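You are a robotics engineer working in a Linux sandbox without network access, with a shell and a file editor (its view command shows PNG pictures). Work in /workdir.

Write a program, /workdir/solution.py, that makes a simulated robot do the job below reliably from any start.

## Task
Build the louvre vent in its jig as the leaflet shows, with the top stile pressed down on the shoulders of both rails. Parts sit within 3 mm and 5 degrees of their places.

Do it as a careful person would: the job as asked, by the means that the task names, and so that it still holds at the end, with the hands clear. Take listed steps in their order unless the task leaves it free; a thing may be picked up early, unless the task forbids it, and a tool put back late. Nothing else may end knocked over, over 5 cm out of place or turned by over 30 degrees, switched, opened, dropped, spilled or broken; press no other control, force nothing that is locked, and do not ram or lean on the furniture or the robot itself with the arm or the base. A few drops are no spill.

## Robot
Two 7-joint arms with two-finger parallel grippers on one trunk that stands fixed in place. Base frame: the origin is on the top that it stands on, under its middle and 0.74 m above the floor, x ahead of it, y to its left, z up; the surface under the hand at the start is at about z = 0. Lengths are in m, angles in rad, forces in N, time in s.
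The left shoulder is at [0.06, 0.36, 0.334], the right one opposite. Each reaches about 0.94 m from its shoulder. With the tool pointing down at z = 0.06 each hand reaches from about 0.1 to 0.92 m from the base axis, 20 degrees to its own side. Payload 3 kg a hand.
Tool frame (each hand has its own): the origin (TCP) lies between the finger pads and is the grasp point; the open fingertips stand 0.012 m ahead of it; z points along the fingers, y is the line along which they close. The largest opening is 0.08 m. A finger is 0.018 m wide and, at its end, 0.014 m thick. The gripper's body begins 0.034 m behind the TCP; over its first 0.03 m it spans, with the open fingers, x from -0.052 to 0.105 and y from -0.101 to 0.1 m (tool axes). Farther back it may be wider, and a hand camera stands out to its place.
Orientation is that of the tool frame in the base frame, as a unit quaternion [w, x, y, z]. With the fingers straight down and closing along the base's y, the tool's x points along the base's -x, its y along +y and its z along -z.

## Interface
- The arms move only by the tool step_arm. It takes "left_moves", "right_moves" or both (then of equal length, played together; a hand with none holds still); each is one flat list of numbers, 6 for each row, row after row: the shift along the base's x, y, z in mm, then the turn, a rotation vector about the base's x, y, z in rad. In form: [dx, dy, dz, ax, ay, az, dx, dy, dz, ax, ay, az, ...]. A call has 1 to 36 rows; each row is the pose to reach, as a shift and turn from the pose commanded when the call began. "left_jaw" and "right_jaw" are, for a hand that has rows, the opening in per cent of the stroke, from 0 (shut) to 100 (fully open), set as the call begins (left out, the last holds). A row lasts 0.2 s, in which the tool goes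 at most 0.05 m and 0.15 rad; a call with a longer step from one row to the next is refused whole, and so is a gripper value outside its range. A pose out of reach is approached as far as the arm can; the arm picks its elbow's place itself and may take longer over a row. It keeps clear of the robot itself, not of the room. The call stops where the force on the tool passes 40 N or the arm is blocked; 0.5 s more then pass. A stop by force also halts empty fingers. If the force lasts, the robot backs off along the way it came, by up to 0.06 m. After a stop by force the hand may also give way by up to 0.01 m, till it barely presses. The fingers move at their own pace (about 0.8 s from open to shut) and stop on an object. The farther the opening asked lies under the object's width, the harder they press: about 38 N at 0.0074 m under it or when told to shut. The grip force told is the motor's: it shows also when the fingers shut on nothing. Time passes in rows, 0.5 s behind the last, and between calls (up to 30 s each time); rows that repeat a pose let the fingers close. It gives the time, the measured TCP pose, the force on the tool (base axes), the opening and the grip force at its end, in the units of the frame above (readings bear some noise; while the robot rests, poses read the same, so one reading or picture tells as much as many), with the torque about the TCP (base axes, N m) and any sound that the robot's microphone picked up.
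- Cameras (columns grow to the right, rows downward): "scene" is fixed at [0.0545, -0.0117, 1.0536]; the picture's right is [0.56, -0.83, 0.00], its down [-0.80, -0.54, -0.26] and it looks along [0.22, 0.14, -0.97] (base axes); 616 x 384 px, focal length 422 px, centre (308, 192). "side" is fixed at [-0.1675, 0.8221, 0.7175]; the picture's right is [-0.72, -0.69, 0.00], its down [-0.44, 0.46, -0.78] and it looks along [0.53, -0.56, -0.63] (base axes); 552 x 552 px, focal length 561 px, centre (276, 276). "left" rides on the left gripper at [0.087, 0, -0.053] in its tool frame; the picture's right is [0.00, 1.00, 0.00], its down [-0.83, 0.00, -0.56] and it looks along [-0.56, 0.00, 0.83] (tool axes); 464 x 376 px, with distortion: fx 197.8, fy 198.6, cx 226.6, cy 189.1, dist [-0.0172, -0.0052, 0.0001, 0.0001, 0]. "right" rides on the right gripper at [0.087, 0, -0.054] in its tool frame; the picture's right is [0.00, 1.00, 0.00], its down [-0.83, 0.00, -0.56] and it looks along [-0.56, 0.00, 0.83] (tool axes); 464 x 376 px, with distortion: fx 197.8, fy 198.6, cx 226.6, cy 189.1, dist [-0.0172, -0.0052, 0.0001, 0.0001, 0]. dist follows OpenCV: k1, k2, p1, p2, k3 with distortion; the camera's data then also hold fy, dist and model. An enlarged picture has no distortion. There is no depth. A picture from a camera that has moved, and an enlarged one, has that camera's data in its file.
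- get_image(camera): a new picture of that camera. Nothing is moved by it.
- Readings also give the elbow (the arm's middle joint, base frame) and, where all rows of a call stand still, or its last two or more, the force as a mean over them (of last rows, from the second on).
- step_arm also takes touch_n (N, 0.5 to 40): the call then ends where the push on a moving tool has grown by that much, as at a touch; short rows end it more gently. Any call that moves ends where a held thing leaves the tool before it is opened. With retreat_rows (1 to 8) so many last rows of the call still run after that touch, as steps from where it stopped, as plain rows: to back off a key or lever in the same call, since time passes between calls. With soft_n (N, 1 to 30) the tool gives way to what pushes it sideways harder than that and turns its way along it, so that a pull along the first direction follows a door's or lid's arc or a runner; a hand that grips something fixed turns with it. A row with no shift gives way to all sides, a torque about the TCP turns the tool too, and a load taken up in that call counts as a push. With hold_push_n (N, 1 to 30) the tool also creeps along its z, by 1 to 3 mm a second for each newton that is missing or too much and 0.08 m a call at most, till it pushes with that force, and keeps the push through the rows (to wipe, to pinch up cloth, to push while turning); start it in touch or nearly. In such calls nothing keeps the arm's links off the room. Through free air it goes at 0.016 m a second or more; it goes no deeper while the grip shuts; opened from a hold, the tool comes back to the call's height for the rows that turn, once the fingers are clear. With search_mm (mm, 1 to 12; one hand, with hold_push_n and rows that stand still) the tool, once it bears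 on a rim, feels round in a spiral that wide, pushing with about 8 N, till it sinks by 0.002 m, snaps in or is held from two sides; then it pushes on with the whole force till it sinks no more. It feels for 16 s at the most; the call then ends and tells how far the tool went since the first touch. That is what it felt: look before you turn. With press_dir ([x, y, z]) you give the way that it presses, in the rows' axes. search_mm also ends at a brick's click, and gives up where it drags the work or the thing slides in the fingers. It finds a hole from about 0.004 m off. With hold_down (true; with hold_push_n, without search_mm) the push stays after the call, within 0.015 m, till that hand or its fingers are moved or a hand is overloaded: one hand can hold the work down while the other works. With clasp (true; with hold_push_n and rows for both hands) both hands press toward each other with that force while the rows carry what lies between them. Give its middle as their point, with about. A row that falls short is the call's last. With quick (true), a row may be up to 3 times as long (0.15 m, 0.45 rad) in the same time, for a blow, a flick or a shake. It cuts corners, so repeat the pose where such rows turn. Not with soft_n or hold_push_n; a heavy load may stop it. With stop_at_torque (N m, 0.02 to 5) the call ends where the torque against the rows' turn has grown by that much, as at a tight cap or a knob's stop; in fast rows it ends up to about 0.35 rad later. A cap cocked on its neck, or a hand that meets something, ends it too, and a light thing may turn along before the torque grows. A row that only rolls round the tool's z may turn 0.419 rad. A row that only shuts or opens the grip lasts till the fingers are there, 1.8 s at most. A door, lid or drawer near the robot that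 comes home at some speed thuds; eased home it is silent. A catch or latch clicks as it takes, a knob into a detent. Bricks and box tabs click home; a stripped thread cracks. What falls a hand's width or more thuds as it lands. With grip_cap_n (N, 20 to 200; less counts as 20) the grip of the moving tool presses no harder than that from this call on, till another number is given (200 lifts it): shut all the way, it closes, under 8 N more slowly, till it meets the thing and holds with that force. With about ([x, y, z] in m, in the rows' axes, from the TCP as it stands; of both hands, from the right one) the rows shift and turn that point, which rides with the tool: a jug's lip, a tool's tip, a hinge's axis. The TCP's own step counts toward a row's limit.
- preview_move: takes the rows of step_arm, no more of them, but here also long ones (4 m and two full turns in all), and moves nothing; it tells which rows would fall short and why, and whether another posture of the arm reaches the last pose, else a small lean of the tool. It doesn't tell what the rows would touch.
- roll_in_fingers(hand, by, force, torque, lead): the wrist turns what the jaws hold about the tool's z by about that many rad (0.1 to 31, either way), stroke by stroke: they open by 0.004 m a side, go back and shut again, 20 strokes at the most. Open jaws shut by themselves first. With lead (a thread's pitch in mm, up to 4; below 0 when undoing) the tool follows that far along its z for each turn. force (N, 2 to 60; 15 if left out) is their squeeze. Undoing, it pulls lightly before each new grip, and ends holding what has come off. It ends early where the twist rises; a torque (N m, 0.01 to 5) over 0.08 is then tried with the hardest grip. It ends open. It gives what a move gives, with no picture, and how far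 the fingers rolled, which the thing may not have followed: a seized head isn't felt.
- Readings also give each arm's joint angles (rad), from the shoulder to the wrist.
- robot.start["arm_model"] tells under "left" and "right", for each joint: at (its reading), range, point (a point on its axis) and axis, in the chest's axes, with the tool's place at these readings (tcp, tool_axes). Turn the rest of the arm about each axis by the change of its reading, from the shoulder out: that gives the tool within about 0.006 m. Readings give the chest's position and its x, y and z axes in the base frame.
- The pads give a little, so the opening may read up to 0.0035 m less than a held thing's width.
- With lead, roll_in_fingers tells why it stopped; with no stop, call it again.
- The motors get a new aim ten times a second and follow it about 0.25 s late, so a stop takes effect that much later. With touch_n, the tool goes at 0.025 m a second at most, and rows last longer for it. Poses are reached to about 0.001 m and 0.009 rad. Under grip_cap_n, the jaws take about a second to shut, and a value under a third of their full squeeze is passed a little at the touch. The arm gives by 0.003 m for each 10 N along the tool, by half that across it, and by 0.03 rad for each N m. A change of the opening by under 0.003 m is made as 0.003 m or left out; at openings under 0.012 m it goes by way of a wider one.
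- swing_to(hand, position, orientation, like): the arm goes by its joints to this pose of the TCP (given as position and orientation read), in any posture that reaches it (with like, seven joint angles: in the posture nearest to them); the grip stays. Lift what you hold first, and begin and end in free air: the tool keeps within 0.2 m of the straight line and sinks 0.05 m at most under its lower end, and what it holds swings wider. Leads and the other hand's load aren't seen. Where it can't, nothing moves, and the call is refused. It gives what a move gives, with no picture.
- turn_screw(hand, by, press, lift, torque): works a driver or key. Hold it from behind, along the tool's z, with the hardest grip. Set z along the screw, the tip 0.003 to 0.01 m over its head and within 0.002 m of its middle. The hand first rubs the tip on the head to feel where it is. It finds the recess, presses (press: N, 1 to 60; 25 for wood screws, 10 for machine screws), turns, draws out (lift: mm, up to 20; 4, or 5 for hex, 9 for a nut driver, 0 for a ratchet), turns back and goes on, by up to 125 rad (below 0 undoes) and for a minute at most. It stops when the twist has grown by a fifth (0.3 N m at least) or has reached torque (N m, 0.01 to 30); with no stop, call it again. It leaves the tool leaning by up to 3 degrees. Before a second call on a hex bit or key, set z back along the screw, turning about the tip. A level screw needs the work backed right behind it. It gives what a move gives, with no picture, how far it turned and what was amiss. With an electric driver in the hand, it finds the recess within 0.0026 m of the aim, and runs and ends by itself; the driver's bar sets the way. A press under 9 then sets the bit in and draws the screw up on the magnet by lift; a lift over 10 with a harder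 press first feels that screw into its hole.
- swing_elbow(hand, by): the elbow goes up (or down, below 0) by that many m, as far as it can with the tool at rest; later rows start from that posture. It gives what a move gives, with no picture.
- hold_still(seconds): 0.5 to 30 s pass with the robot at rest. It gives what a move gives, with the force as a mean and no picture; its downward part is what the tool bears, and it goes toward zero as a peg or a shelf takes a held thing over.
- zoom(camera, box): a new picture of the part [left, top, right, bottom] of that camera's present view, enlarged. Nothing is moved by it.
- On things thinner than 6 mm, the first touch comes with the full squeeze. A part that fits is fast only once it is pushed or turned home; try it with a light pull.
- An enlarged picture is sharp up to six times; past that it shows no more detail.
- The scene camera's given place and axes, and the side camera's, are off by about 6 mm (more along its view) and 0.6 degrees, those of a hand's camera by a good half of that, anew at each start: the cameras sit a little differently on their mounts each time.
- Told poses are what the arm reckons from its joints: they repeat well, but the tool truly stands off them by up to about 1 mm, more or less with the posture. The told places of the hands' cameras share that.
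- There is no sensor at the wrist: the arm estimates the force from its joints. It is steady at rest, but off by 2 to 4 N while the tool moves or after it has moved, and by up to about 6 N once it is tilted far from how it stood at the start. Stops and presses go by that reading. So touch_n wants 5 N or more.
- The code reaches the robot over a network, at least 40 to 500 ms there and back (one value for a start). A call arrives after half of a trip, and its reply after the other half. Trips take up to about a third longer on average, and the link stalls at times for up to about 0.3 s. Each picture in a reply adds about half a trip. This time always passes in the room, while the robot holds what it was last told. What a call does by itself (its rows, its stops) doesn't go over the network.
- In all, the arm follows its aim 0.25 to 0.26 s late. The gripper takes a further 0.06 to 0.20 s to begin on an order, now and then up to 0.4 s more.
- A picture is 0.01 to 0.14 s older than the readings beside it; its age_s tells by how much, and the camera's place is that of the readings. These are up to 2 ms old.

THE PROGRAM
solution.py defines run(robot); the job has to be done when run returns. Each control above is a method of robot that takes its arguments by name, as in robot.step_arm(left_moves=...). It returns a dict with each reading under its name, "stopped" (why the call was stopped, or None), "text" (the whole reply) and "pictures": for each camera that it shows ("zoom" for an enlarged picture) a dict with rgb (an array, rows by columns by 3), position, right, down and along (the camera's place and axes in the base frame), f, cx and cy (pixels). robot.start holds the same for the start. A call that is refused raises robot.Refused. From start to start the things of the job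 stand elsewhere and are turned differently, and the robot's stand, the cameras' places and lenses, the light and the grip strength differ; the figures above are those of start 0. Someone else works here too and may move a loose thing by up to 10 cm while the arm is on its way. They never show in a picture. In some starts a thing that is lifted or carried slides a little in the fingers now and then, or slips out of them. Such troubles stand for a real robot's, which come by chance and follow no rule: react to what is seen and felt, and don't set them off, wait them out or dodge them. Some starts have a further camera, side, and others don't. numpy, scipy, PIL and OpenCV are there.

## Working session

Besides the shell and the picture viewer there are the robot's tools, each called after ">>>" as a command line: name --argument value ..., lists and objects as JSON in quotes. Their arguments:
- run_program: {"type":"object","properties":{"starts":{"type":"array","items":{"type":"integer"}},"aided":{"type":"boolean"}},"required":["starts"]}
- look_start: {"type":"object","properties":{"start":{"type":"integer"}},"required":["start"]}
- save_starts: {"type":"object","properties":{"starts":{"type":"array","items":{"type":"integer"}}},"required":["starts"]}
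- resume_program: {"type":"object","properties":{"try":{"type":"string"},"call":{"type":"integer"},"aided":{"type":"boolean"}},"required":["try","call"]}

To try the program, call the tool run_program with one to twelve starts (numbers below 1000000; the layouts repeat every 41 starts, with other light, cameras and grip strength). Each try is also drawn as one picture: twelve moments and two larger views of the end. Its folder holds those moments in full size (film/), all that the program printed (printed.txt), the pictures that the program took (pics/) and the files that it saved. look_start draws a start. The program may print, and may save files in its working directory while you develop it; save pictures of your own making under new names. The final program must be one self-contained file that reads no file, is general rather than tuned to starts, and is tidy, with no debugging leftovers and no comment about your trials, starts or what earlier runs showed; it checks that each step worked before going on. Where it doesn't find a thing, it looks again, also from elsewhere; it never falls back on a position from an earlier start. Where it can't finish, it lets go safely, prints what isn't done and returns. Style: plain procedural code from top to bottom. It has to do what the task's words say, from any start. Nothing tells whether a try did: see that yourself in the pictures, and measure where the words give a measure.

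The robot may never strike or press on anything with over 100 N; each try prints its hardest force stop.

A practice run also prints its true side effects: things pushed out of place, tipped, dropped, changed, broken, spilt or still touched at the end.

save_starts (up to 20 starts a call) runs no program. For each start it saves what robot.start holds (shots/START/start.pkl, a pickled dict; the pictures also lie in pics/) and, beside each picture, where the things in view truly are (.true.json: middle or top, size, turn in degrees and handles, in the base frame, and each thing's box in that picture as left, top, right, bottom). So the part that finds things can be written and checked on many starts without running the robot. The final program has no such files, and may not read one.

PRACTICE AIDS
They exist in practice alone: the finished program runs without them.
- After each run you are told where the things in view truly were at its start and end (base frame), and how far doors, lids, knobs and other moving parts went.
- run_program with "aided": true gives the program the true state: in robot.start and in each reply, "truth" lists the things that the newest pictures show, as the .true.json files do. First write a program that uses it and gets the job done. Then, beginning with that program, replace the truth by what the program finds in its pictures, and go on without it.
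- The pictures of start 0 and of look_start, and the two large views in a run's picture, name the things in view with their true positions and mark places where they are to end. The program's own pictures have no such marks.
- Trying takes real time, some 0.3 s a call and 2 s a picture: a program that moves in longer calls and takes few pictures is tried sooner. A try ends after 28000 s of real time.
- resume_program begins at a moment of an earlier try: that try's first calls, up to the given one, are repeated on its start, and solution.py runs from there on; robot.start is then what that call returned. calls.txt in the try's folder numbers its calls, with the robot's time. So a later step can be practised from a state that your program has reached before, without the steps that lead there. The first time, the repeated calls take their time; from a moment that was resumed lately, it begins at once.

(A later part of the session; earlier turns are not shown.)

```bash
cd /workdir && cat src/c_arm.py src/d_plan.py
```

```text
# ---------------------------------------------------------------- the robot's shape and kinematics

MOUNT = pose((0.087, 0, -0.0535), axes_along(np.array([-0.562, 0, 0.827]), -X))
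GRIPPER = np.array([block((-0.009, 0.009), (0, 0.014), (-0.006, 0.012)), block((-0.009, 0.009), (-0.014, 0), (-0.006, 0.012)),
                    block((-0.0105, 0.0105), (0.002, 0.021), (-0.034, -0.012)), block((-0.0105, 0.0105), (-0.021, -0.002), (-0.034, -0.012)),
                    block((-0.022, 0.022), (-0.101, 0.101), (-0.1, -0.036), 0.006),
                    block((-0.052, 0), (-0.02, 0.02), (-0.1, -0.04), 0.006),
                    block((0, 0.115), (-0.022, 0.022), (-0.1, -0.037), 0.006)])
TABLE = block((-1, 2), (-2, 2), (-1, 0))[None]
CAMERA_POST = np.array([rod((0, 0, 0), (0, 0, 0.045), 0.052), block((-0.13, 0.07), (-0.03, 0.03), (0.08, 0.125)), rod((-0.005, 0, 0.1), (-0.2, 0, 1), 0.028)])
OUT_OF_BOUNDS = np.array([block((-1, -0.38), (-2, 2), (0, 2)), block((1, 2), (-2, 2), (0, 2)), block((-1, 2), (0.92, 2), (0, 2)),
                          block((-1, 2), (-2, -0.92), (0, 2)), block((-1, 2), (-2, -0.62), (0, 0.3))])
PARK = np.array([0, -0.65, -0.45, 2.25, -0.3, 1.3, 0])


def read_arm(start, name):
    """The arm's joint axes and links, in the posture of its model."""
    model, chest = start["arm_model"][name], np.array(start["chest position"])
    axes, points = unit(np.array(model["axis"])), np.array(model["point"]) + chest
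    twists = np.zeros((7, 4, 4))
    twists[:, :3, :3], twists[:, :3, 3] = np.cross(np.eye(3), axes[:, None]), np.cross(points, axes)
    tool = pose(model["tcp"] + chest, Rotation.from_matrix(np.array(model["tool_axes"]).T).as_matrix())
    shoulder, _, upper, elbow, wrist, _, flange = points
    forearm = unit(axes[4] * dot(axes[4], wrist - elbow))
    bulge = axes[5] * np.sign(axes[5] @ np.cross(forearm, Z) * shoulder[1])
    links = [(2, shoulder - 0.07 * axes[1], shoulder + 0.07 * axes[1], 0.065), (3, shoulder, upper, 0.07),
             (4, elbow - 0.055 * axes[3], elbow + 0.055 * axes[3], 0.07), (5, wrist - 0.38 * forearm, wrist, 0.065),
             (5, wrist - 0.2 * forearm + 0.05 * bulge, wrist + 0.075 * bulge, 0.055),
             (6, wrist, flange, 0.06), (7, *apply(tool, [(0, 0, -0.24), (0, 0, -0.13)]), 0.055),
             (7, *apply(tool, [(0, -0.06, -0.125), (0, 0.06, -0.125)]), 0.04)]
    foot = shoulder * [1, 1, 0]
    return Record(name=name, at=np.array(model["at"]), range=np.array(model["range"]), axes=axes, points=points, twists=twists, tool=tool,
                  link_numbers=[link[0] for link in links], links=np.array([rod(*link[1:]) for link in links]),
                  base=np.array([rod(foot, shoulder, 0.08), box(pose(foot + [-0.07, 0, 0]), (0.09, 0.11, 0.07))]),
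                  correction=np.eye(4), white=None, load=None, grip=None, width=0.0)


def joint_motion(arm, k, reading):
    """How joint k moves what lies beyond it."""
    angle, twist = (reading - arm.at[k])[..., None, None], arm.twists[k]
    return np.eye(4) + np.sin(angle) * twist + (1 - np.cos(angle)) * (twist @ twist)


def link_motions(arm, joints):
    """How the base and the seven links have moved."""
    motions = [np.broadcast_to(np.eye(4), joints.shape[:-1] + (4, 4))]
    for k in range(7):
        motions.append(motions[-1] @ joint_motion(arm, k, joints[..., k]))
    return np.stack(motions, -3)


def tool_at(arm, joints):
    return link_motions(arm, joints)[..., 7, :, :] @ arm.tool


def link_boxes(arm, joints):
    return carried(link_motions(arm, joints)[..., arm.link_numbers, :, :], arm.links[:, None])[..., 0, :, :]


def gripper_boxes(tool, opening):
    boxes = np.tile(GRIPPER, np.shape(opening) + (1, 1, 1))
    boxes[..., :4, 1, 3] += np.multiply.outer(opening, [0.5, -0.5, 0.5, -0.5])
    return carried(tool, boxes)


def angle_about(axis, a, b):
    """The turn about the axis that brings vector a toward vector b."""
    return np.arctan2(dot(axis, np.cross(a, b)), dot(a, b) - dot(axis, a) * dot(axis, b))


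def angle_for_product(axis, a, b, product, sign):
    """The turn of vector a about the axis after which its scalar product with b has this value."""
    fixed = dot(axis, a) * dot(axis, b)
    cosine = (product - fixed) / np.hypot(dot(a, b) - fixed, dot(axis, np.cross(a, b)))
    return angle_about(axis, a, b) + sign * np.arccos(np.where(np.abs(cosine) <= 1, cosine, np.nan))


def postures(arm, goals):
    """All joint solutions (goals, postures, 7) for evenly spread angles of the last joint; NaN where there is none."""
    axes, (low, high) = arm.axes, arm.range.T
    shoulder, elbow, wrist = arm.points[[0, 3, 4]]
    last, wrist_side, shoulder_side = np.array(list(itertools.product(np.linspace(low[6] + 0.1, high[6] - 0.1, 48), (1, -1), (1, -1)))).T

    def reading(k, change):
        return (arm.at[k] + change - low[k]) % (2 * np.pi) + low[k]

    def turned(k, value):
        return joint_motion(arm, k, value)[..., :3, :3]

    def times(matrix, vector):
        return (matrix @ vector[..., None])[..., 0]

    link6 = (goals @ inv(arm.tool))[:, None] @ joint_motion(arm, 6, 2 * arm.at[6] - last)
    span = link6[..., :3, :3] @ wrist + link6[..., :3, 3] - shoulder
    forearm, upper = wrist - elbow, shoulder - elbow
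    q4 = reading(3, angle_for_product(axes[3], forearm, upper, (forearm @ forearm + upper @ upper - dot(span, span)) / 2, -1))
    span4 = forearm - times(turned(3, q4).swapaxes(-1, -2), upper)
    span6 = times(link6[..., :3, :3].swapaxes(-1, -2), span)
    q6 = reading(5, angle_for_product(axes[5], span6, axes[4], span4 @ axes[4], wrist_side))
    q5 = reading(4, angle_about(axes[4], times(turned(5, q6), span6), span4))
    link3 = link6[..., :3, :3] @ (turned(3, q4) @ turned(4, q5) @ turned(5, q6)).swapaxes(-1, -2)
    q2 = reading(1, angle_for_product(axes[1], axes[2], axes[0], link3 @ axes[2] @ axes[0], shoulder_side))
    q1 = reading(0, angle_about(axes[0], turned(1, q2) @ axes[2], link3 @ axes[2]))
    q3 = reading(2, angle_about(axes[2], axes[1], (turned(0, q1) @ turned(1, q2)).swapaxes(-1, -2) @ link3 @ axes[1]))
    return np.stack([q1, q2, q3, q4, q5, q6, np.broadcast_to(last, q1.shape)], -1)


def follow(arm, joints, goals):
    """The joints after the tool has gone straight to the goals with the least motion; NaN where it cannot."""
    valid = np.isfinite(joints).all(-1)
    joints = np.where(valid[..., None], joints, arm.at)
    for _ in range(6):
        motions = link_motions(arm, joints)
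        tool = motions[..., 7, :, :] @ arm.tool
        axes = dot(motions[..., :7, :3, :3], arm.axes[:, None])
        points = dot(motions[..., :7, :3, :3], arm.points[:, None]) + motions[..., :7, :3, 3]
        effect = np.concatenate([np.cross(axes, tool[..., None, :3, 3] - points), axes], -1)
        error = difference(tool, goals)
        step = effect @ np.linalg.solve(effect.swapaxes(-1, -2) @ effect + 1e-5 * np.eye(6), error[..., None])
        joints = joints + np.clip(step[..., 0], -0.3, 0.3)
    return np.where((valid & (length(error) < MM))[..., None], joints, np.nan)


def strain(arm, joints):
    """A cost that grows as the joints near their ends or leave the plain posture; infinite where they cannot be."""
    low, high = arm.range.T
    spare = np.minimum(joints - low - [0, 0, 0, 0.5, 0, 0, 0], high - joints)
    cost = np.sum(0.012 / np.maximum(spare, 0.01) ** 2, -1) + joints ** 2 @ [0.05, 0, 0.1, 0, 0.1, 0, 0]
    return np.where(spare.min(-1) > 0.07, cost, np.inf)


# ---------------------------------------------------------------- planning

BACK_OFF = 0.07
LIFT = 0.06
HOVER = 0.015
LEAN = 33 * DEG
LYING_THINGS = block((-1, 2), (-2, 2), (-1, 0.038))[None]


def boxes_of(things):
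    return np.concatenate([np.zeros((0, 4, 4))] + [carried(thing.pose, thing.model.boxes) for thing in things])


def obstacles_for(job, arm, without=None):
    """What stands in this arm's way while the other one is parked; the table comes first."""
    things = [thing for thing in job.things if thing is not without]
    return np.concatenate([TABLE, CAMERA_POST, OUT_OF_BOUNDS, boxes_of(things), arm.other.base, link_boxes(arm.other, PARK)[:2]])


def body_clearance(arm, joints, hand, obstacles):
    """Room between the arm's links and the obstacles, and between the arm's own parts. 'hand' holds boxes in the tool frame."""
    links = link_boxes(arm, joints)
    own = np.concatenate([np.broadcast_to(arm.base, joints.shape[:-1] + arm.base.shape), links[..., :4, :, :]], -3)
    return np.minimum.reduce([clearance(links, obstacles), clearance(carried(tool_at(arm, joints), hand), own),
                              clearance(links[..., 3:, :, :], own[..., :3, :, :])])


def crowding(gap, least=0.0):
    """A cost for little room, infinite for too little."""
    return np.where(gap > least, 1.5 * np.exp(-np.maximum(gap - least, 0) / 0.006), np.inf)


def along(paths, steps=4):
    """More poses between those of each path."""
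    share = np.arange(steps)[:, None] / steps
    between = moved(paths[:, :-1, None], share * difference(paths[:, :-1], paths[:, 1:])[:, :, None])
    return np.concatenate([between.reshape(len(paths), steps * (paths.shape[1] - 1), 4, 4), paths[:, -1:]], 1)


def add_postures(arm, paths, costs, obstacles, most=150):
    """Finds the best posture for each of the cheapest tool paths. Gives the whole costs, and the joints along each path."""
    def effort(joints):
        result = strain(arm, joints)
        good = np.isfinite(result)
        result[good] += crowding(body_clearance(arm, joints[good], GRIPPER[4:], obstacles), 0.008)
        return np.where(good, result + 0.1 * np.abs(joints - arm.joints).max(-1), np.inf)

    def best_of(joints, ratings, ranks):
        return np.take_along_axis(joints, np.argsort(ratings, 1)[:, ranks, None], 1)

    total, joints = np.full(len(paths), np.inf), np.full(paths.shape[:2] + (7,), np.nan)
    chosen = np.argsort(costs)[:min(most, np.isfinite(costs).sum())]
    if len(chosen):
        tried = postures(arm, paths[chosen, 1])
        tried = best_of(tried, strain(arm, tried), np.r_[0:12, 12:48:2])
        tried = best_of(tried, effort(tried), [0, 1, 3, 7])
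        tried = [follow(arm, tried, paths[chosen, :1]), tried]
        for k in range(2, paths.shape[1]):
            tried.append(follow(arm, tried[-1], paths[chosen, k, None]))
        tried = np.stack(tried, 2)
        efforts = effort(tried).max(2)
        total[chosen], joints[chosen] = costs[chosen] + efforts.min(1), tried[np.arange(len(chosen)), efforts.argmin(1)]
    return total, joints


def plan_picks(job, arm, part, places, numbers, most=150):
    """For the part at these places and its grips of these numbers: the cost, the opening to come with and the joints to start from."""
    model, obstacles = part.model, obstacles_for(job, arm, part)
    tools = places @ model.grips[numbers]
    paths = np.stack([tools @ shift(z=-BACK_OFF), tools, raised(tools, LIFT)], 1)
    costs, openings = np.full(len(tools), np.inf), np.zeros(len(tools))
    usable = np.flatnonzero((tools[:, 2, 2] < -0.2) & (clearance(gripper_boxes(model.grips[numbers], model.widths[numbers] + 0.006), model.boxes) > 0.002))
    for spare, risk in ((0.018, 0.0), (0.012, 0.3), (0.007, 1.0)):
        opening = model.widths[numbers[usable]] + spare
        hands = gripper_boxes(along(paths[usable], 3), opening[:, None])
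        cost = model.grip_costs[numbers[usable]] + risk + crowding(clearance(hands, obstacles[1:]).min(1))
        better = (cost < costs[usable]) & (clearance(hands[:, 3], TABLE) > 0)
        costs[usable[better]], openings[usable[better]] = cost[better], opening[better]
    costs, joints = add_postures(arm, paths, costs + 1 + tools[:, 2, 2], obstacles, most)
    return Record(costs=costs, openings=openings, joints=joints[:, 0])


def plan_puts(job, arm, part, seats, depth, grips, widths, lean):
    """For each grip: the cost of lowering the part by 'depth' into the best seat, that seat, the way in and its first joints."""
    model, obstacles = part.model, obstacles_for(job, arm, part)
    seats = (seats[:, None] @ model.symmetries).reshape(-1, 4, 4)
    ways = np.array([[0.045, 0, 0], [-0.045, 0, 0], [0, 0.045, 0], [0, -0.045, 0]]) if depth else np.zeros((1, 3))
    hovers = np.repeat(raised(seats, depth + HOVER), len(ways), 0)
    entries = raised(hovers @ pose(np.tile(ways, (len(seats), 1))), 0.04 if depth < 0.02 else 0.005)
    seats = np.repeat(seats, len(ways), 0)
    entry_costs = crowding(clearance(carried(entries, model.boxes), obstacles), 0.012)
    entry_costs[clearance(carried(along(np.stack([entries, hovers], 1)), model.boxes), obstacles).min(1) < 0.003] = np.inf

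    upright = (seats[:, None] @ grips)[..., 2, 2]
    s, g = np.nonzero((upright < -np.cos(lean)) & np.isfinite(entry_costs)[:, None])
    plan = Record(costs=np.full(len(grips), np.inf), seats={}, entries={}, joints={})
    if len(s):
        tools = seats[s] @ grips[g]
        paths = np.stack([entries[s] @ grips[g], hovers[s] @ grips[g], tools, tools @ shift(z=-0.05)], 1)
        gaps = clearance(gripper_boxes(paths, widths[g, None] + 0.004), obstacles)
        off_centre = length((tools - seats[s])[:, :2, 3])
        costs = entry_costs[s] + 0.5 * crowding(gaps.min(1), -0.002) + crowding(gaps[:, 0], 0.008) + 10 * (1 + upright[s, g]) + 15 * off_centre
        costs, joints = add_postures(arm, paths, costs, obstacles)
        for k in np.argsort(-costs):
            plan.costs[g[k]], plan.seats[g[k]], plan.entries[g[k]], plan.joints[g[k]] = costs[k], seats[s[k]], entries[s[k]], joints[k, 0]
    return plan


def plan_meeting(job, giver, part, given, taken):
    """Where one hand can pass the part to the other: the cost, and the joints that both start from."""
    model, arms, random = part.model, (giver, giver.other), np.random.default_rng(0)
    meetings = pose(random.uniform((0.25, -0.35, 0.14), (0.6, 0.45, 0.4), (20000, 3)), Rotation.random(20000, random_state=0).as_matrix())
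    tools = [meetings @ model.grips[given], meetings @ model.grips[taken]]
    wrists = [apply(tool, [(0, 0, -0.21)])[:, 0] for tool in tools]
    over_work = np.exp(-(length((meetings - job.jig.pose)[:, :2, 3]) / 0.25) ** 2)
    costs = 6 * meetings[:, 2, 3] + 1.5 * over_work
    guess = costs + 8 * np.maximum(0.2 - (wrists[0] - wrists[1])[:, 1] * np.sign(giver.points[0, 1]), 0)
    for arm, tool, wrist in zip(arms, tools, wrists):
        guess += 60 * (length(wrist - arm.points[0]) - 0.52) ** 2 + 20 * np.maximum(0.24 - wrist[:, 2], 0) + 3 * np.maximum(tool[:, 2, 2], 0)
    chosen = np.argsort(guess)[:250]
    costs = costs[chosen] + crowding(clearance(carried(meetings[chosen], model.boxes), obstacles_for(job, giver, part)), 0.02)
    joints = []
    for arm, tool, backs in zip(arms, tools, ((0, -BACK_OFF), (-BACK_OFF, 0))):
        paths, obstacles = tool[chosen, None] @ shift(z=np.array(backs)), obstacles_for(job, arm, part)
        costs = costs + crowding(clearance(gripper_boxes(paths, 0.06), obstacles).min(1), 0.02)
        costs, found = add_postures(arm, paths, costs, obstacles)
        joints.append(found)
    good = np.flatnonzero(np.isfinite(costs))
    giving, taking = joints[0][good, :, None], joints[1][good, None]
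    for arm, these, those in ((arms[0], giving, taking), (arms[1], taking, giving)):
        body = np.concatenate([link_boxes(arm.other, those), gripper_boxes(tool_at(arm.other, those), 0.06)], -3)
        costs[good] += crowding(clearance(link_boxes(arm, these), body).min((1, 2)), 0.008)
    best = np.argmin(costs)
    return Record(cost=costs[best], giver=joints[0][best, 0], taker=joints[1][best, 0])


def plan_transfer(job, part, seats, depth):
    """The cheapest way to bring the part into one of the seats, with one hand or from hand to hand. None if there is none."""
    model, plans = part.model, []
    picks = {arm: plan_picks(job, arm, part, part.pose, np.arange(len(model.grips))) for arm in job.arms}
    puts = {arm: plan_puts(job, arm, part, seats, depth, model.grips, model.widths, LEAN).costs for arm in job.arms}

    def plan(arm, given, cost, taken=None, meeting=None):
        return Record(arm=arm, given=given, opening=picks[arm].openings[given], joints=picks[arm].joints[given], cost=cost, taken=taken, meeting=meeting)

    for arm in job.arms:
        costs = picks[arm].costs + puts[arm]
        plans.append(plan(arm, costs.argmin(), costs.min()))
    pairs = []
    for arm in job.arms:
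        given, taken = np.flatnonzero(np.isfinite(picks[arm].costs)), np.flatnonzero(np.isfinite(puts[arm.other]))
        hands = [gripper_boxes(model.grips[k], model.widths[k] + spare) for k, spare in ((given, 0.012), (taken, 0.024))]
        costs = picks[arm].costs[given, None] + puts[arm.other][taken] + model.grip_costs[taken] + 2 * crowding(clearance(hands[0][:, None], hands[1]), 0.012)
        pairs += [(costs[i, j], arm, given[i], taken[j]) for i, j in zip(*np.nonzero(np.isfinite(costs)))]
    pairs.sort(key=lambda pair: pair[0])
    for cost, arm, given, taken in pairs[:8] + pairs[8::max(len(pairs) // 12, 1)]:
        if min(known.cost for known in plans) > cost + 8:
            meeting = plan_meeting(job, arm, part, given, taken)
            plans.append(plan(arm, given, cost + meeting.cost + 2, taken, meeting))
    best = min(plans, key=lambda known: known.cost)
    return best if np.isfinite(best.cost) else None


def plan_drag(job, part, seats, depth):
    """How shut fingertips can draw a lying part to where it can be gripped, or nearer to such a place. None if they cannot."""
    model, lengthwise = part.model, np.argmax(part.model.half)
    obstacles = np.concatenate([obstacles_for(job, job.arms[0], part)[1:], job.arms[0].base])
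    angles, distances = np.array(list(itertools.product(np.arange(0, 360, 22.5) * DEG, (0.02, 0.03, 0.04, 0.055, 0.075, 0.1, 0.14, 0.19)))).T
    slides = shift(distances * np.cos(angles), distances * np.sin(angles))
    ends = slides @ part.pose
    rubbing = clearance(carried(raised(along(np.stack([np.broadcast_to(part.pose, ends.shape), ends], 1), 10), 0.002), model.boxes), obstacles)
    free = (rubbing.min(1) > np.minimum(rubbing[:, 0], 0.004) - 0.001) & np.all(np.abs(ends[:, :2, 3] - [0.3, 0.05]) < [0.32, 0.52], 1)
    slides, ends = slides[free], ends[free]
    from_above = np.argsort(model.grip_costs + 12 * (part.pose @ model.grips)[:, 2, 2])[:12]
    if not len(ends) or abs(part.pose[2, lengthwise]) > 0.5:
        return None
    room = clearance(gripper_boxes(ends[:, None] @ model.grips[from_above], model.widths[from_above] + 0.018), obstacles).max(1)
    gripping = np.full(len(ends), 8.0)
    for arm in job.arms:
        if np.isfinite(plan_puts(job, arm.other, part, seats, depth, model.grips, model.widths, LEAN).costs).any():
            picks = plan_picks(job, arm, part, np.repeat(ends, len(from_above), 0), np.tile(from_above, len(ends)), 600)
            gripping = np.minimum(gripping, picks.costs.reshape(len(ends), -1).min(1))
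    worth = gripping - 150 * np.minimum(room, 0.02) + 4 * length(ends[:, :2, 3] - [0.42, 0]) + 6 * distances[free]

    shares, yaws, tilts = np.array(list(itertools.product((0, -0.3, 0.3, -0.6, 0.6), np.arange(0, 360, 22.5) * DEG, np.array(TILTS[:5]) * DEG))).T
    height = np.delete(np.abs(part.pose[2, :3]) * model.half, lengthwise).sum() + 0.009 * np.abs(np.sin(tilts)) + 0.014 * abs(part.pose[2, lengthwise])
    spots = part.pose[:3, 3] + np.outer(shares * model.half[lengthwise], part.pose[:3, lengthwise]) + np.outer(height, Z)
    tools = pose(spots) @ turn(Z, yaws) @ turn(Y, np.pi + tilts) @ shift(z=-0.012)
    touches, best = np.stack([tools @ shift(z=-BACK_OFF), tools], 1), Record(cost=np.inf)
    for arm in job.arms:
        obstacles = obstacles_for(job, arm, part)

        def rated(paths, costs):
            gaps = clearance(gripper_boxes(along(paths, 3), 0.0), obstacles[1:]).min(1)
            return add_postures(arm, paths, costs + crowding(gaps, 0.001), obstacles, 400)

        handling = 4 * np.abs(shares) + 3 * np.abs(tilts)
        t, s = np.array(list(itertools.product(np.argsort(rated(touches, handling)[0])[:12], range(len(slides))))).T
        costs, joints = rated(np.concatenate([touches[t], slides[s, None] @ touches[t, ::-1]], 1), handling[t] + worth[s])
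        n = costs.argmin()
        if costs[n] < best.cost:
            best = Record(cost=costs[n], arm=arm, joints=joints[n, 0], spot=inv(part.pose) @ tools[t[n]], slide=slides[s[n]])
    return best if np.isfinite(best.cost) else None


def load_boxes(arm):
    """The hand and what it holds, in the tool frame."""
    hand = gripper_boxes(np.eye(4), arm.opening)
    return np.concatenate([hand, carried(inv(arm.grip), arm.load.model.boxes)]) if arm.load else hand


def plan_route(job, arm, goal):
    """Postures through which the arm gets to the goal joints by straight joint moves, clear of everything."""
    other, hand = arm.other, load_boxes(arm)
    things = [thing for thing in job.things if thing is not arm.load and thing is not other.load]
    obstacles = np.concatenate([LYING_THINGS, CAMERA_POST, OUT_OF_BOUNDS, boxes_of(things), other.base, link_boxes(other, other.joints),
                                carried(tool_at(other, other.joints), load_boxes(other))])

    def room(joints):
        return np.minimum(clearance(carried(tool_at(arm, joints), hand), obstacles), body_clearance(arm, joints, hand, obstacles))

    nodes, ends = [np.array([arm.joints, goal])], tool_at(arm, np.array([arm.joints, goal]))
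    for height in (0.06, 0.12, 0.18, 0.26):
        nodes.append(follow(arm, nodes[-1], raised(ends, height)))
    random = np.random.default_rng(len(job.things) + int(job.clock))
    mixes = random.dirichlet((1, 1, 0.7), 240) @ np.array([arm.joints, goal, PARK * [1, 1, 0, 1, 0, 1, 1]])
    nodes = np.concatenate(nodes + [mixes + random.normal(size=mixes.shape) * random.uniform(0, 0.7, (len(mixes), 1))])
    nodes = nodes[(np.arange(len(nodes)) < 2) | np.isfinite(strain(arm, nodes))]
    gaps = room(nodes)
    kept = (np.arange(len(nodes)) < 2) | (gaps > 0.018)
    nodes, needed = nodes[kept], np.minimum(gaps[kept] - 0.002, 0.015)
    steps = nodes[:, None] - nodes
    times, checked = 0.6 + np.abs(steps).max(2) + 0.3 * length(steps), set()
    for _ in range(600):
        totals, following = dijkstra(times, indices=1, return_predecessors=True)
        if not np.isfinite(totals[0]):
            break
        route = [0]
        while route[-1] != 1:
            route.append(following[route[-1]])
        for a, b in set(zip(route, route[1:])) - checked:
            share = np.linspace(0, 1, int(length(steps[a, b]) / 0.025) + 3)
            near_ends = np.minimum(needed[a] + 0.03 * share * length(steps[a, b]), needed[b] + 0.03 * (1 - share) * length(steps[a, b]))
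            if np.any(room(nodes[a] + share[:, None] * steps[b, a]) < np.minimum(near_ends, 0.015)):
                times[a, b] = times[b, a] = np.inf
                break
            checked.add((a, b))
        else:
            return nodes[route[1:]]
    raise Setback(f"no free way for the {arm.name} arm")
```

```bash
cd /workdir && cat src/e_fit.py src/g_act.py dev/x5.py dev/world.py dev/truth.py
```

```text
# ---------------------------------------------------------------- measuring things in pictures

TINTS = dict(wood=(0.28, -0.45), slat=(0.31, -0.39), green=(-0.11, -0.27))


def project(view, points):
    """The pixels at which a view shows the points, and their distance along it."""
    local = (points - view.pose[:3, 3]) @ view.pose[:3, :3]
    return view.centre + view.f * local[..., :2] / np.maximum(local[..., 2:], 0.01), local[..., 2]


def rays(view, pixels):
    return np.c_[(pixels - view.centre) / view.f, np.ones(len(pixels))] @ view.pose[:3, :3].T


def in_frame(view, pixels, border=0):
    return np.all((pixels >= border) & (pixels <= np.array(view.rgb.shape[1::-1]) - 1 - border), axis=-1)


def sample(image, pixels):
    pixels = np.clip(pixels, -9, 9999).astype(np.float32)
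    return cv2.remap(image, pixels[..., 0], pixels[..., 1], cv2.INTER_LINEAR)


def likeness(rgb, colour):
    """How well white-balanced pixels (1 is the table's brightness) match a colour, from 0 to 1."""
    if colour == "paper":
        return np.clip((rgb[..., 1] - 0.6) / 0.3, 0, 1)
    rgb, tint = rgb + 0.02, np.array(TINTS[colour], np.float32)
    red, blue = np.log(rgb[..., 0] / rgb[..., 1]), np.log(rgb[..., 2] / rgb[..., 1])
    depth = (red * tint[0] + blue * tint[1]) / (tint @ tint)
    stray = (red * tint[1] - blue * tint[0]) / length(tint)
    score = np.clip((depth - 0.3) / 0.3, 0, 1) * np.clip((0.22 - np.abs(stray)) / 0.1, 0, 1)
    return score * np.clip((1.05 - rgb[..., 1]) / 0.3, 0, 1) if colour == "slat" else score


def visible_samples(model, T, view, covers):
    """Points on the model's edges that the view shows, their edges' numbers, and how these edges' faces are turned to it."""
    edges, eye = model.edges, view.pose[:3, 3]
    local_eye = apply(inv(T), eye)
    counts = np.round(length(edges[:, 1] - edges[:, 0]) / max(6 * length(local_eye) / view.f, MM)).astype(int)
    index = np.repeat(np.arange(len(edges)), counts)
    share = np.concatenate([np.arange(1, n + 1) / (n + 1) for n in counts])
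    points = edges[index, 0] + share[:, None] * (edges[index, 1] - edges[index, 0])
    toward = unit(local_eye - points)
    facing = dot(edges[index, 2:], toward[:, None])
    keep = np.where(model.hollow[index], (facing[:, 0] > 0.12) & (toward[:, 2] * np.sign(points[:, 2]) > 0.3), facing.max(1) > 0.12)
    pixels, depth = project(view, apply(T, points))
    keep &= in_frame(view, pixels, 5) & (depth > 0.02)
    for k in range(1 + model.owner.max()):
        keep[keep] &= ~(hidden(points[keep], local_eye, model.boxes[k, None]) & (model.owner[index[keep]] != k))
    keep[keep] &= ~hidden(apply(T, points[keep]), eye, np.concatenate([covers, view.covers]))
    return points[keep], index[keep], facing[keep]


def edge_candidates(model, T, view, covers, spread):
    """Searches across each visible edge of the model for the edges in the picture that it may be."""
    points, index, facing = visible_samples(model, T, view, covers)
    if len(points) < 4:
        return None
    chosen = np.unique(np.linspace(0, len(points) - 1, 400).astype(int))
    points, index, facing = points[chosen], index[chosen], facing[chosen]
    edges, rows = model.edges[index], np.arange(len(points))
    pixels, depth = project(view, apply(T, points))
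    tangent = unit(project(view, apply(T, points + 0.01 * (edges[:, 1] - edges[:, 0])))[0] - pixels)
    front, back = edges[rows, 2 + facing.argmax(1)], edges[rows, 3 - facing.argmax(1)]
    inward = project(view, apply(T, points + MM * unit(front * dot(front, back)[:, None] - back)))[0] - pixels
    normal = tangent[:, ::-1] * [1, -1]
    normal *= np.where(dot(inward, normal) > 0, -1, 1)[:, None]
    outline = (facing.min(1) < 0) & ~model.hollow[index]

    gradient = np.c_[normal, -dot(normal, pixels - view.centre) / view.f] * (view.f / depth)[:, None] @ view.pose[:3, :3].T
    jacobian = np.c_[gradient, np.cross(points @ T[:3, :3].T, gradient)]
    reach = int(np.clip(3 * length(jacobian @ spread).max() + 3, 4, 90))

    steps = np.arange(-reach - 4, reach + 5)
    line = pixels[:, None] + steps[None, :, None] * normal[:, None]
    profile = np.mean([sample(view.rgb, line + k * tangent[:, None]) for k in (-2, -1, 0, 1, 2)], 0)
    contrast = length(profile[:, 2:] - profile[:, :-2]) / (profile[:, 1:-1].mean(2) + 0.15)
    before, middle, after = contrast[:, 2:-4], contrast[:, 3:-3], contrast[:, 4:-2]
    match = likeness(profile, model.colour)
    inside, outside = np.maximum(match[:, 2:-6], match[:, 1:-7]), match[:, 7:-1]
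    weight = middle ** 2 / (middle ** 2 + 0.08 ** 2) * inside * np.where(outline[:, None], 1 - 0.55 * outside, 0.6)
    weight *= (middle > before) & (middle >= after) & in_frame(view, line[:, 4:-4], 3)
    offset = steps[4:-4] + 0.5 * (before - after) / np.minimum(before - 2 * middle + after, -1e-6)
    best = np.argsort(-weight, axis=1)[:, :6]
    return outline, jacobian, np.take_along_axis(offset, best, 1), np.take_along_axis(weight, best, 1)


def nearest_edges(offsets, weights, expected, width):
    """For each guess and sample: the offset of the likeliest edge, and its weight."""
    weights = weights * np.exp(-0.5 * ((offsets - expected[..., None]) / width) ** 2)
    return offsets[np.arange(len(offsets)), weights.argmax(-1)], weights.max(-1)


def doubt(shift_mm, turn_deg, axes=np.eye(3), lever=(0, 0, 0)):
    """Likely errors of a pose along 'axes', as columns. It turns about the point that lies 'lever' from its origin."""
    spread = np.zeros((6, 6))
    spread[:3, :3], spread[3:, 3:] = axes * np.multiply(shift_mm, MM), axes * np.multiply(turn_deg, DEG)
    spread[:3, 3:] = np.cross(lever, spread[3:, 3:].T).T
    return spread


def fit(model, T, views, spread, covers):
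    """Lays the model's edges on those in the views. Gives the pose, and the shares of its outline and of all its edges that were found."""
    random = np.random.default_rng(0)
    state, rest = np.zeros(6), 1.0
    for guesses in (48, 12, 1):
        found = [edge_candidates(model, moved(T, spread @ state), view, covers, spread * rest) for view in views]
        if not any(found):
            return Record(pose=T, outline=0.0, edges=0.0, count=0)
        outline, effect, offsets, weights = map(np.concatenate, zip(*filter(None, found)))
        jacobian = effect @ spread
        trials = random.normal(size=(guesses, 6)) * rest * 1.2
        trials[0] = 0
        for width in np.r_[np.geomspace(np.clip(np.median(length(jacobian)) * rest * 0.6, 1.5, 14), 1, 10), 1, 1]:
            offset, weight = nearest_edges(offsets, weights, trials @ jacobian.T, width)
            weighted = (weight * 0.3 / width ** 2)[..., None] * jacobian
            trials = np.linalg.solve(weighted.swapaxes(1, 2) @ jacobian + np.eye(6), (np.einsum("gnj,gn->gj", weighted, offset) - state)[..., None])[..., 0]
        weight = nearest_edges(offsets, weights, trials @ jacobian.T, 1.2)[1]
        best = np.argmax(weight.sum(1) - 1.5 * dot(trials + state, trials + state))
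        state, weight, rest = state + trials[best], weight[best], rest * 0.2
    return Record(pose=moved(T, spread @ state), outline=np.sum(weight[outline] > 0.15) / (outline.sum() + 3), edges=weight.mean(),
                  count=outline.sum(), information=(0.3 * weight[:, None] * effect).T @ effect)


# ---------------------------------------------------------------- moving and looking

def note(job, reply):
    """Takes in the readings, and raises where a held part has gone."""
    job.clock, job.stopped = reply["clock"], reply.get("stopped")
    for arm in job.arms:
        w, x, y, z = reply[arm.name + "_orientation"]
        arm.told = pose(reply[arm.name + "_position"], Rotation.from_quat([x, y, z, w]).as_matrix())
        arm.joints, arm.force = np.array(reply[arm.name + "_joint angles"]), np.array(reply[arm.name + "_force"])
        arm.opening = reply[arm.name + "_finger_gap"]
        if arm.load:
            arm.load.pose = arm.told @ inv(arm.grip)
    for arm in job.arms:
        if arm.load and (arm.opening < arm.width / 2 or "left the tool" in (job.stopped or "") and arm.name + " hand" in job.stopped):
            part, arm.load, arm.aim = arm.load, None, arm.told
            part.unsure = True
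            raise Setback(f"the {part.model.name} slipped out of the {arm.name} hand")


def go(job, arm, goal, step=0.015, rest=0, opening=None, **options):
    """Moves the tool straight to the goal, or through a list of poses. Tells whether it got there without a stop."""
    start, rows = arm.aim, [arm.aim]
    for end in np.reshape(goal, (-1, 4, 4)):
        way = difference(rows[-1], end)
        count = int(np.ceil(max(length(way[:3]) / step, length(way[3:]) / (6 * min(step, 0.02)), 0.5)))
        rows += list(moved(rows[-1], np.outer(np.arange(1, count + 1) / count, way)))
    rows = rows[1:] + rows[-1:] * rest
    rows = np.array(rows)[np.unique(np.linspace(0, len(rows) - 1, 36).round().astype(int))]
    options[arm.name + "_moves"] = (difference(start, rows) * [1000, 1000, 1000, 1, 1, 1]).ravel().tolist()
    if opening is not None:
        options[arm.name + "_jaw"] = float(np.clip(opening / 0.08 * 100, 0, 100))
    note(job, job.robot.step_arm(**options))
    way, got = difference(start, rows[-1]), difference(start, arm.told)
    arm.aim = moved(start, way * dot(got[:3], way[:3]) / max(dot(way[:3], way[:3]), 1e-9)) if job.stopped else rows[-1]
    if length(difference(arm.aim, arm.told)[:3]) > 0.002:
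        arm.aim = arm.told
    return not job.stopped and length(difference(rows[-1], arm.told)[:3]) < 0.005


def set_jaws(job, arm, opening):
    go(job, arm, arm.aim, rest=2, opening=opening)


def swing(job, arm, joints):
    """One straight joint move, in halves where the tool would stray too far from a straight line."""
    tools = tool_at(arm, np.linspace(arm.joints, joints, 21))
    places = tools[:, :3, 3]
    if length(places - np.linspace(places[0], places[-1], 21)).max() > 0.15 or places[:, 2].min() < places[[0, -1], 2].min() - 0.035:
        swing(job, arm, (arm.joints + joints) / 2)
        swing(job, arm, joints)
        return
    x, y, z, w = Rotation.from_matrix(tools[-1, :3, :3]).as_quat().tolist()
    note(job, job.robot.swing_to(hand=arm.name, position=places[-1].tolist(), orientation=[w, x, y, z], like=joints.tolist()))
    arm.aim = arm.told if job.stopped else tools[-1]
    if job.stopped or length(arm.told[:3, 3] - places[-1]) > 0.005:
        raise Setback(f"the {arm.name} arm was stopped on its way: {job.stopped}")


def travel(job, arm, joints):
    if np.abs(arm.joints - joints).max() > 0.01:
        for waypoint in plan_route(job, arm, joints):
            swing(job, arm, waypoint)


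def park(job, arm):
    if np.abs(arm.joints - PARK).max() > 0.15:
        travel(job, arm, PARK)


def look(job, arm, points=None):
    """A view from the hand's camera: all of it, or enlarged round the points."""
    lens = arm.lens
    size, corner = np.array(lens["rgb"].shape[1::-1], float), np.zeros(2)
    extent = size
    if points is not None:
        pixels = np.clip(project(Record(pose=arm.told @ MOUNT, f=lens["f"], centre=np.array([lens["cx"], lens["cy"]])), points)[0], 0, size)
        extent = size * np.clip(1.15 * (np.ptp(pixels, axis=0) / size).max() + 0.04, 0.2, 1)
        corner = np.clip((pixels.min(0) + pixels.max(0) - extent) / 2, 0, size - extent)
    picture = job.robot.zoom(camera=arm.name, box=np.r_[np.ceil(corner), np.floor(corner + extent)].tolist())["pictures"]["zoom"]
    told = pose(picture["position"], Rotation.from_matrix(np.array([picture["right"], picture["down"], picture["along"]]).T).as_matrix())
    covers = [gripper_boxes(arm.told, arm.opening)[:5], link_boxes(arm, arm.joints)[:4], arm.base, CAMERA_POST,
              gripper_boxes(arm.other.told, arm.other.opening), link_boxes(arm.other, arm.other.joints), arm.other.base]
    view = Record(arm=arm, told=told, pose=told @ arm.correction, f=picture["f"], centre=np.array([picture["cx"], picture["cy"]]) - 0.5,
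                  rgb=cv2.GaussianBlur(picture["rgb"].astype(np.float32), (0, 0), 0.6), covers=np.concatenate(covers))
    if arm.white is None:
        arm.white = table_colour(view)
    view.rgb /= arm.white
    return view


def table_colour(view):
    """The colour of the bare, grey table in a view of it."""
    spots = np.stack(np.meshgrid(np.linspace(0.12, 0.55, 60), np.linspace(-0.4, 0.5, 120), 0), -1).reshape(-1, 3)
    pixels = project(view, spots)[0]
    colours = sample(view.rgb, pixels[None, in_frame(view, pixels) & ~hidden(spots, view.pose[:3, 3], view.covers)])[0] + 1
    warmth = colours[:, 0] / colours[:, 2]
    return np.median(colours[warmth < np.quantile(warmth, 0.6)], axis=0)


def looking_down(x, y, z, yaw, tilt):
    """The tool pose whose camera stands at x, y, z and looks 'tilt' off straight down, toward 'yaw'."""
    return flat(x, y, z, yaw - np.pi / 2) @ turn(X, np.pi + tilt) @ turn(Z, np.pi) @ inv(MOUNT)

import pickle
def run(robot):
    np.seterr(all='ignore')
    arms=[read_arm(robot.start,h) for h in ('left','right')]; arms[0].other,arms[1].other=arms[1],arms[0]
    job=Record(robot=robot,arms=arms,things=[Record(model=Record(boxes=block((0.2,1),(-0.6,0.9),(0,0.28))[None]),pose=np.eye(4))])
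    note(job,robot.start)
    for arm in arms:
        arm.aim,arm.lens=arm.told,robot.start['pictures'][arm.name]
        go(job,arm,raised(arm.aim,0.4-arm.aim[2,3]),step=0.04)
    views=[]
    for arm,side in zip(arms,(1,-1)):
        park(job,arm.other)
        for x,y,z,tilt in ((0.36,0.14,0.5,22),(0.24,0.06,0.52,0),(0.32,0.45,0.52,8)):
            T=looking_down(x,0.05+side*y,z,0,tilt*DEG)
            c,q=add_postures(arm,np.array([[T,T]]),np.zeros(1),obstacles_for(job,arm))
            print(arm.name,c,np.round(T[:3,3],2),np.round(q[0,0],2),job.clock)
            travel(job,arm,q[0,0]); v=look(job,arm); views.append(dict(v.__dict__,arm=arm.name,white=arm.white))
    pickle.dump(views,open('views.pkl','wb'))
from lib import *
import pickle
from truth import things
def down(x,y,z,yaw=0,tilt=0): return flat(x,y,z,yaw*DEG)@turn(Y,tilt*DEG)@pose(axes=np.diag([-1.,1,-1]))
def thing(m,T): return Record(model=m,pose=T,placed=False)
def true_things(s):
    T=things(s); out=[]
    sl=np.array([t['centre'] for t in T if 'slat' in t['name']])
    c=(sl.max(0)+sl.min(0))/2
    jx=round((c[0]-0.075-0.135)/0.05)*0.05+0.135; jy=round((c[1]+0.3)/0.05)*0.05
    out+=[thing(JIG,flat(jx,jy,0,90*DEG)),thing(RACK,flat(jx+0.075,jy-0.3,0,0)),thing(STAND,flat(jx+0.075,jy+0.29,0,0))]
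    for t in T:
        x,y,z=t['centre']; yaw=t['yaw']*DEG
        if 'leaflet' in t['name']: out.append(thing(LEAFLET,flat(x,y,0,yaw+90*DEG)@shift(-0.0965)@LEAFLET_LEAN))
        if 'stile' in t['name']: out.append(thing(STILE,flat(x,y,z,yaw)))
        if 'rail' in t['name']: out.append(thing(RAIL,flat(x,y,z,yaw)@turn(X,t['tilt']*DEG)))
        if 'slat' in t['name']: out.append(thing(SLAT,flat(x,y,z,yaw)))
    return out
def world(s):
    st=pickle.load(open(f'/workdir/shots/{s}/start.pkl','rb'))
    arms=[read_arm(st,h) for h in ('left','right')]; arms[0].other,arms[1].other=arms[1],arms[0]
    for a,sg in zip(arms,(1,-1)):
        a.joints=PARK
    th=true_things(s)
    return Record(arms=arms,things=th,jig=th[0])
import pickle, json, glob, numpy as np
def things(s):
    th={}
    for f in glob.glob(f'/workdir/shots/{s}/pics/*.true.json'):
        for t in json.load(open(f))['things']:
            th[(t['name'],tuple(t['centre']))]=t
    return [t for k,t in sorted(th.items())]
if __name__=='__main__':
    for s in range(40):
        T=things(s); st=pickle.load(open(f'/workdir/shots/{s}/start.pkl','rb'))
        f=lambda n:' '.join('(%.0f,%.0f,%.0f|%.0f%s)'%(*(np.array(t['centre'])*1000),t['yaw'],'' if abs(t['tilt'])<1 else ' t%.0f'%t['tilt']) for t in T if n in t['name'])
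        print(s,'J',f('jig')[:12],'St',f('stile'),'R',f('vent rail'),'Lf',f('leaflet'),'H',np.round(st['left_position'],2),np.round(st['right_position'],2))
    print(set(t['name'] for s in range(40) for t in things(s)))
```

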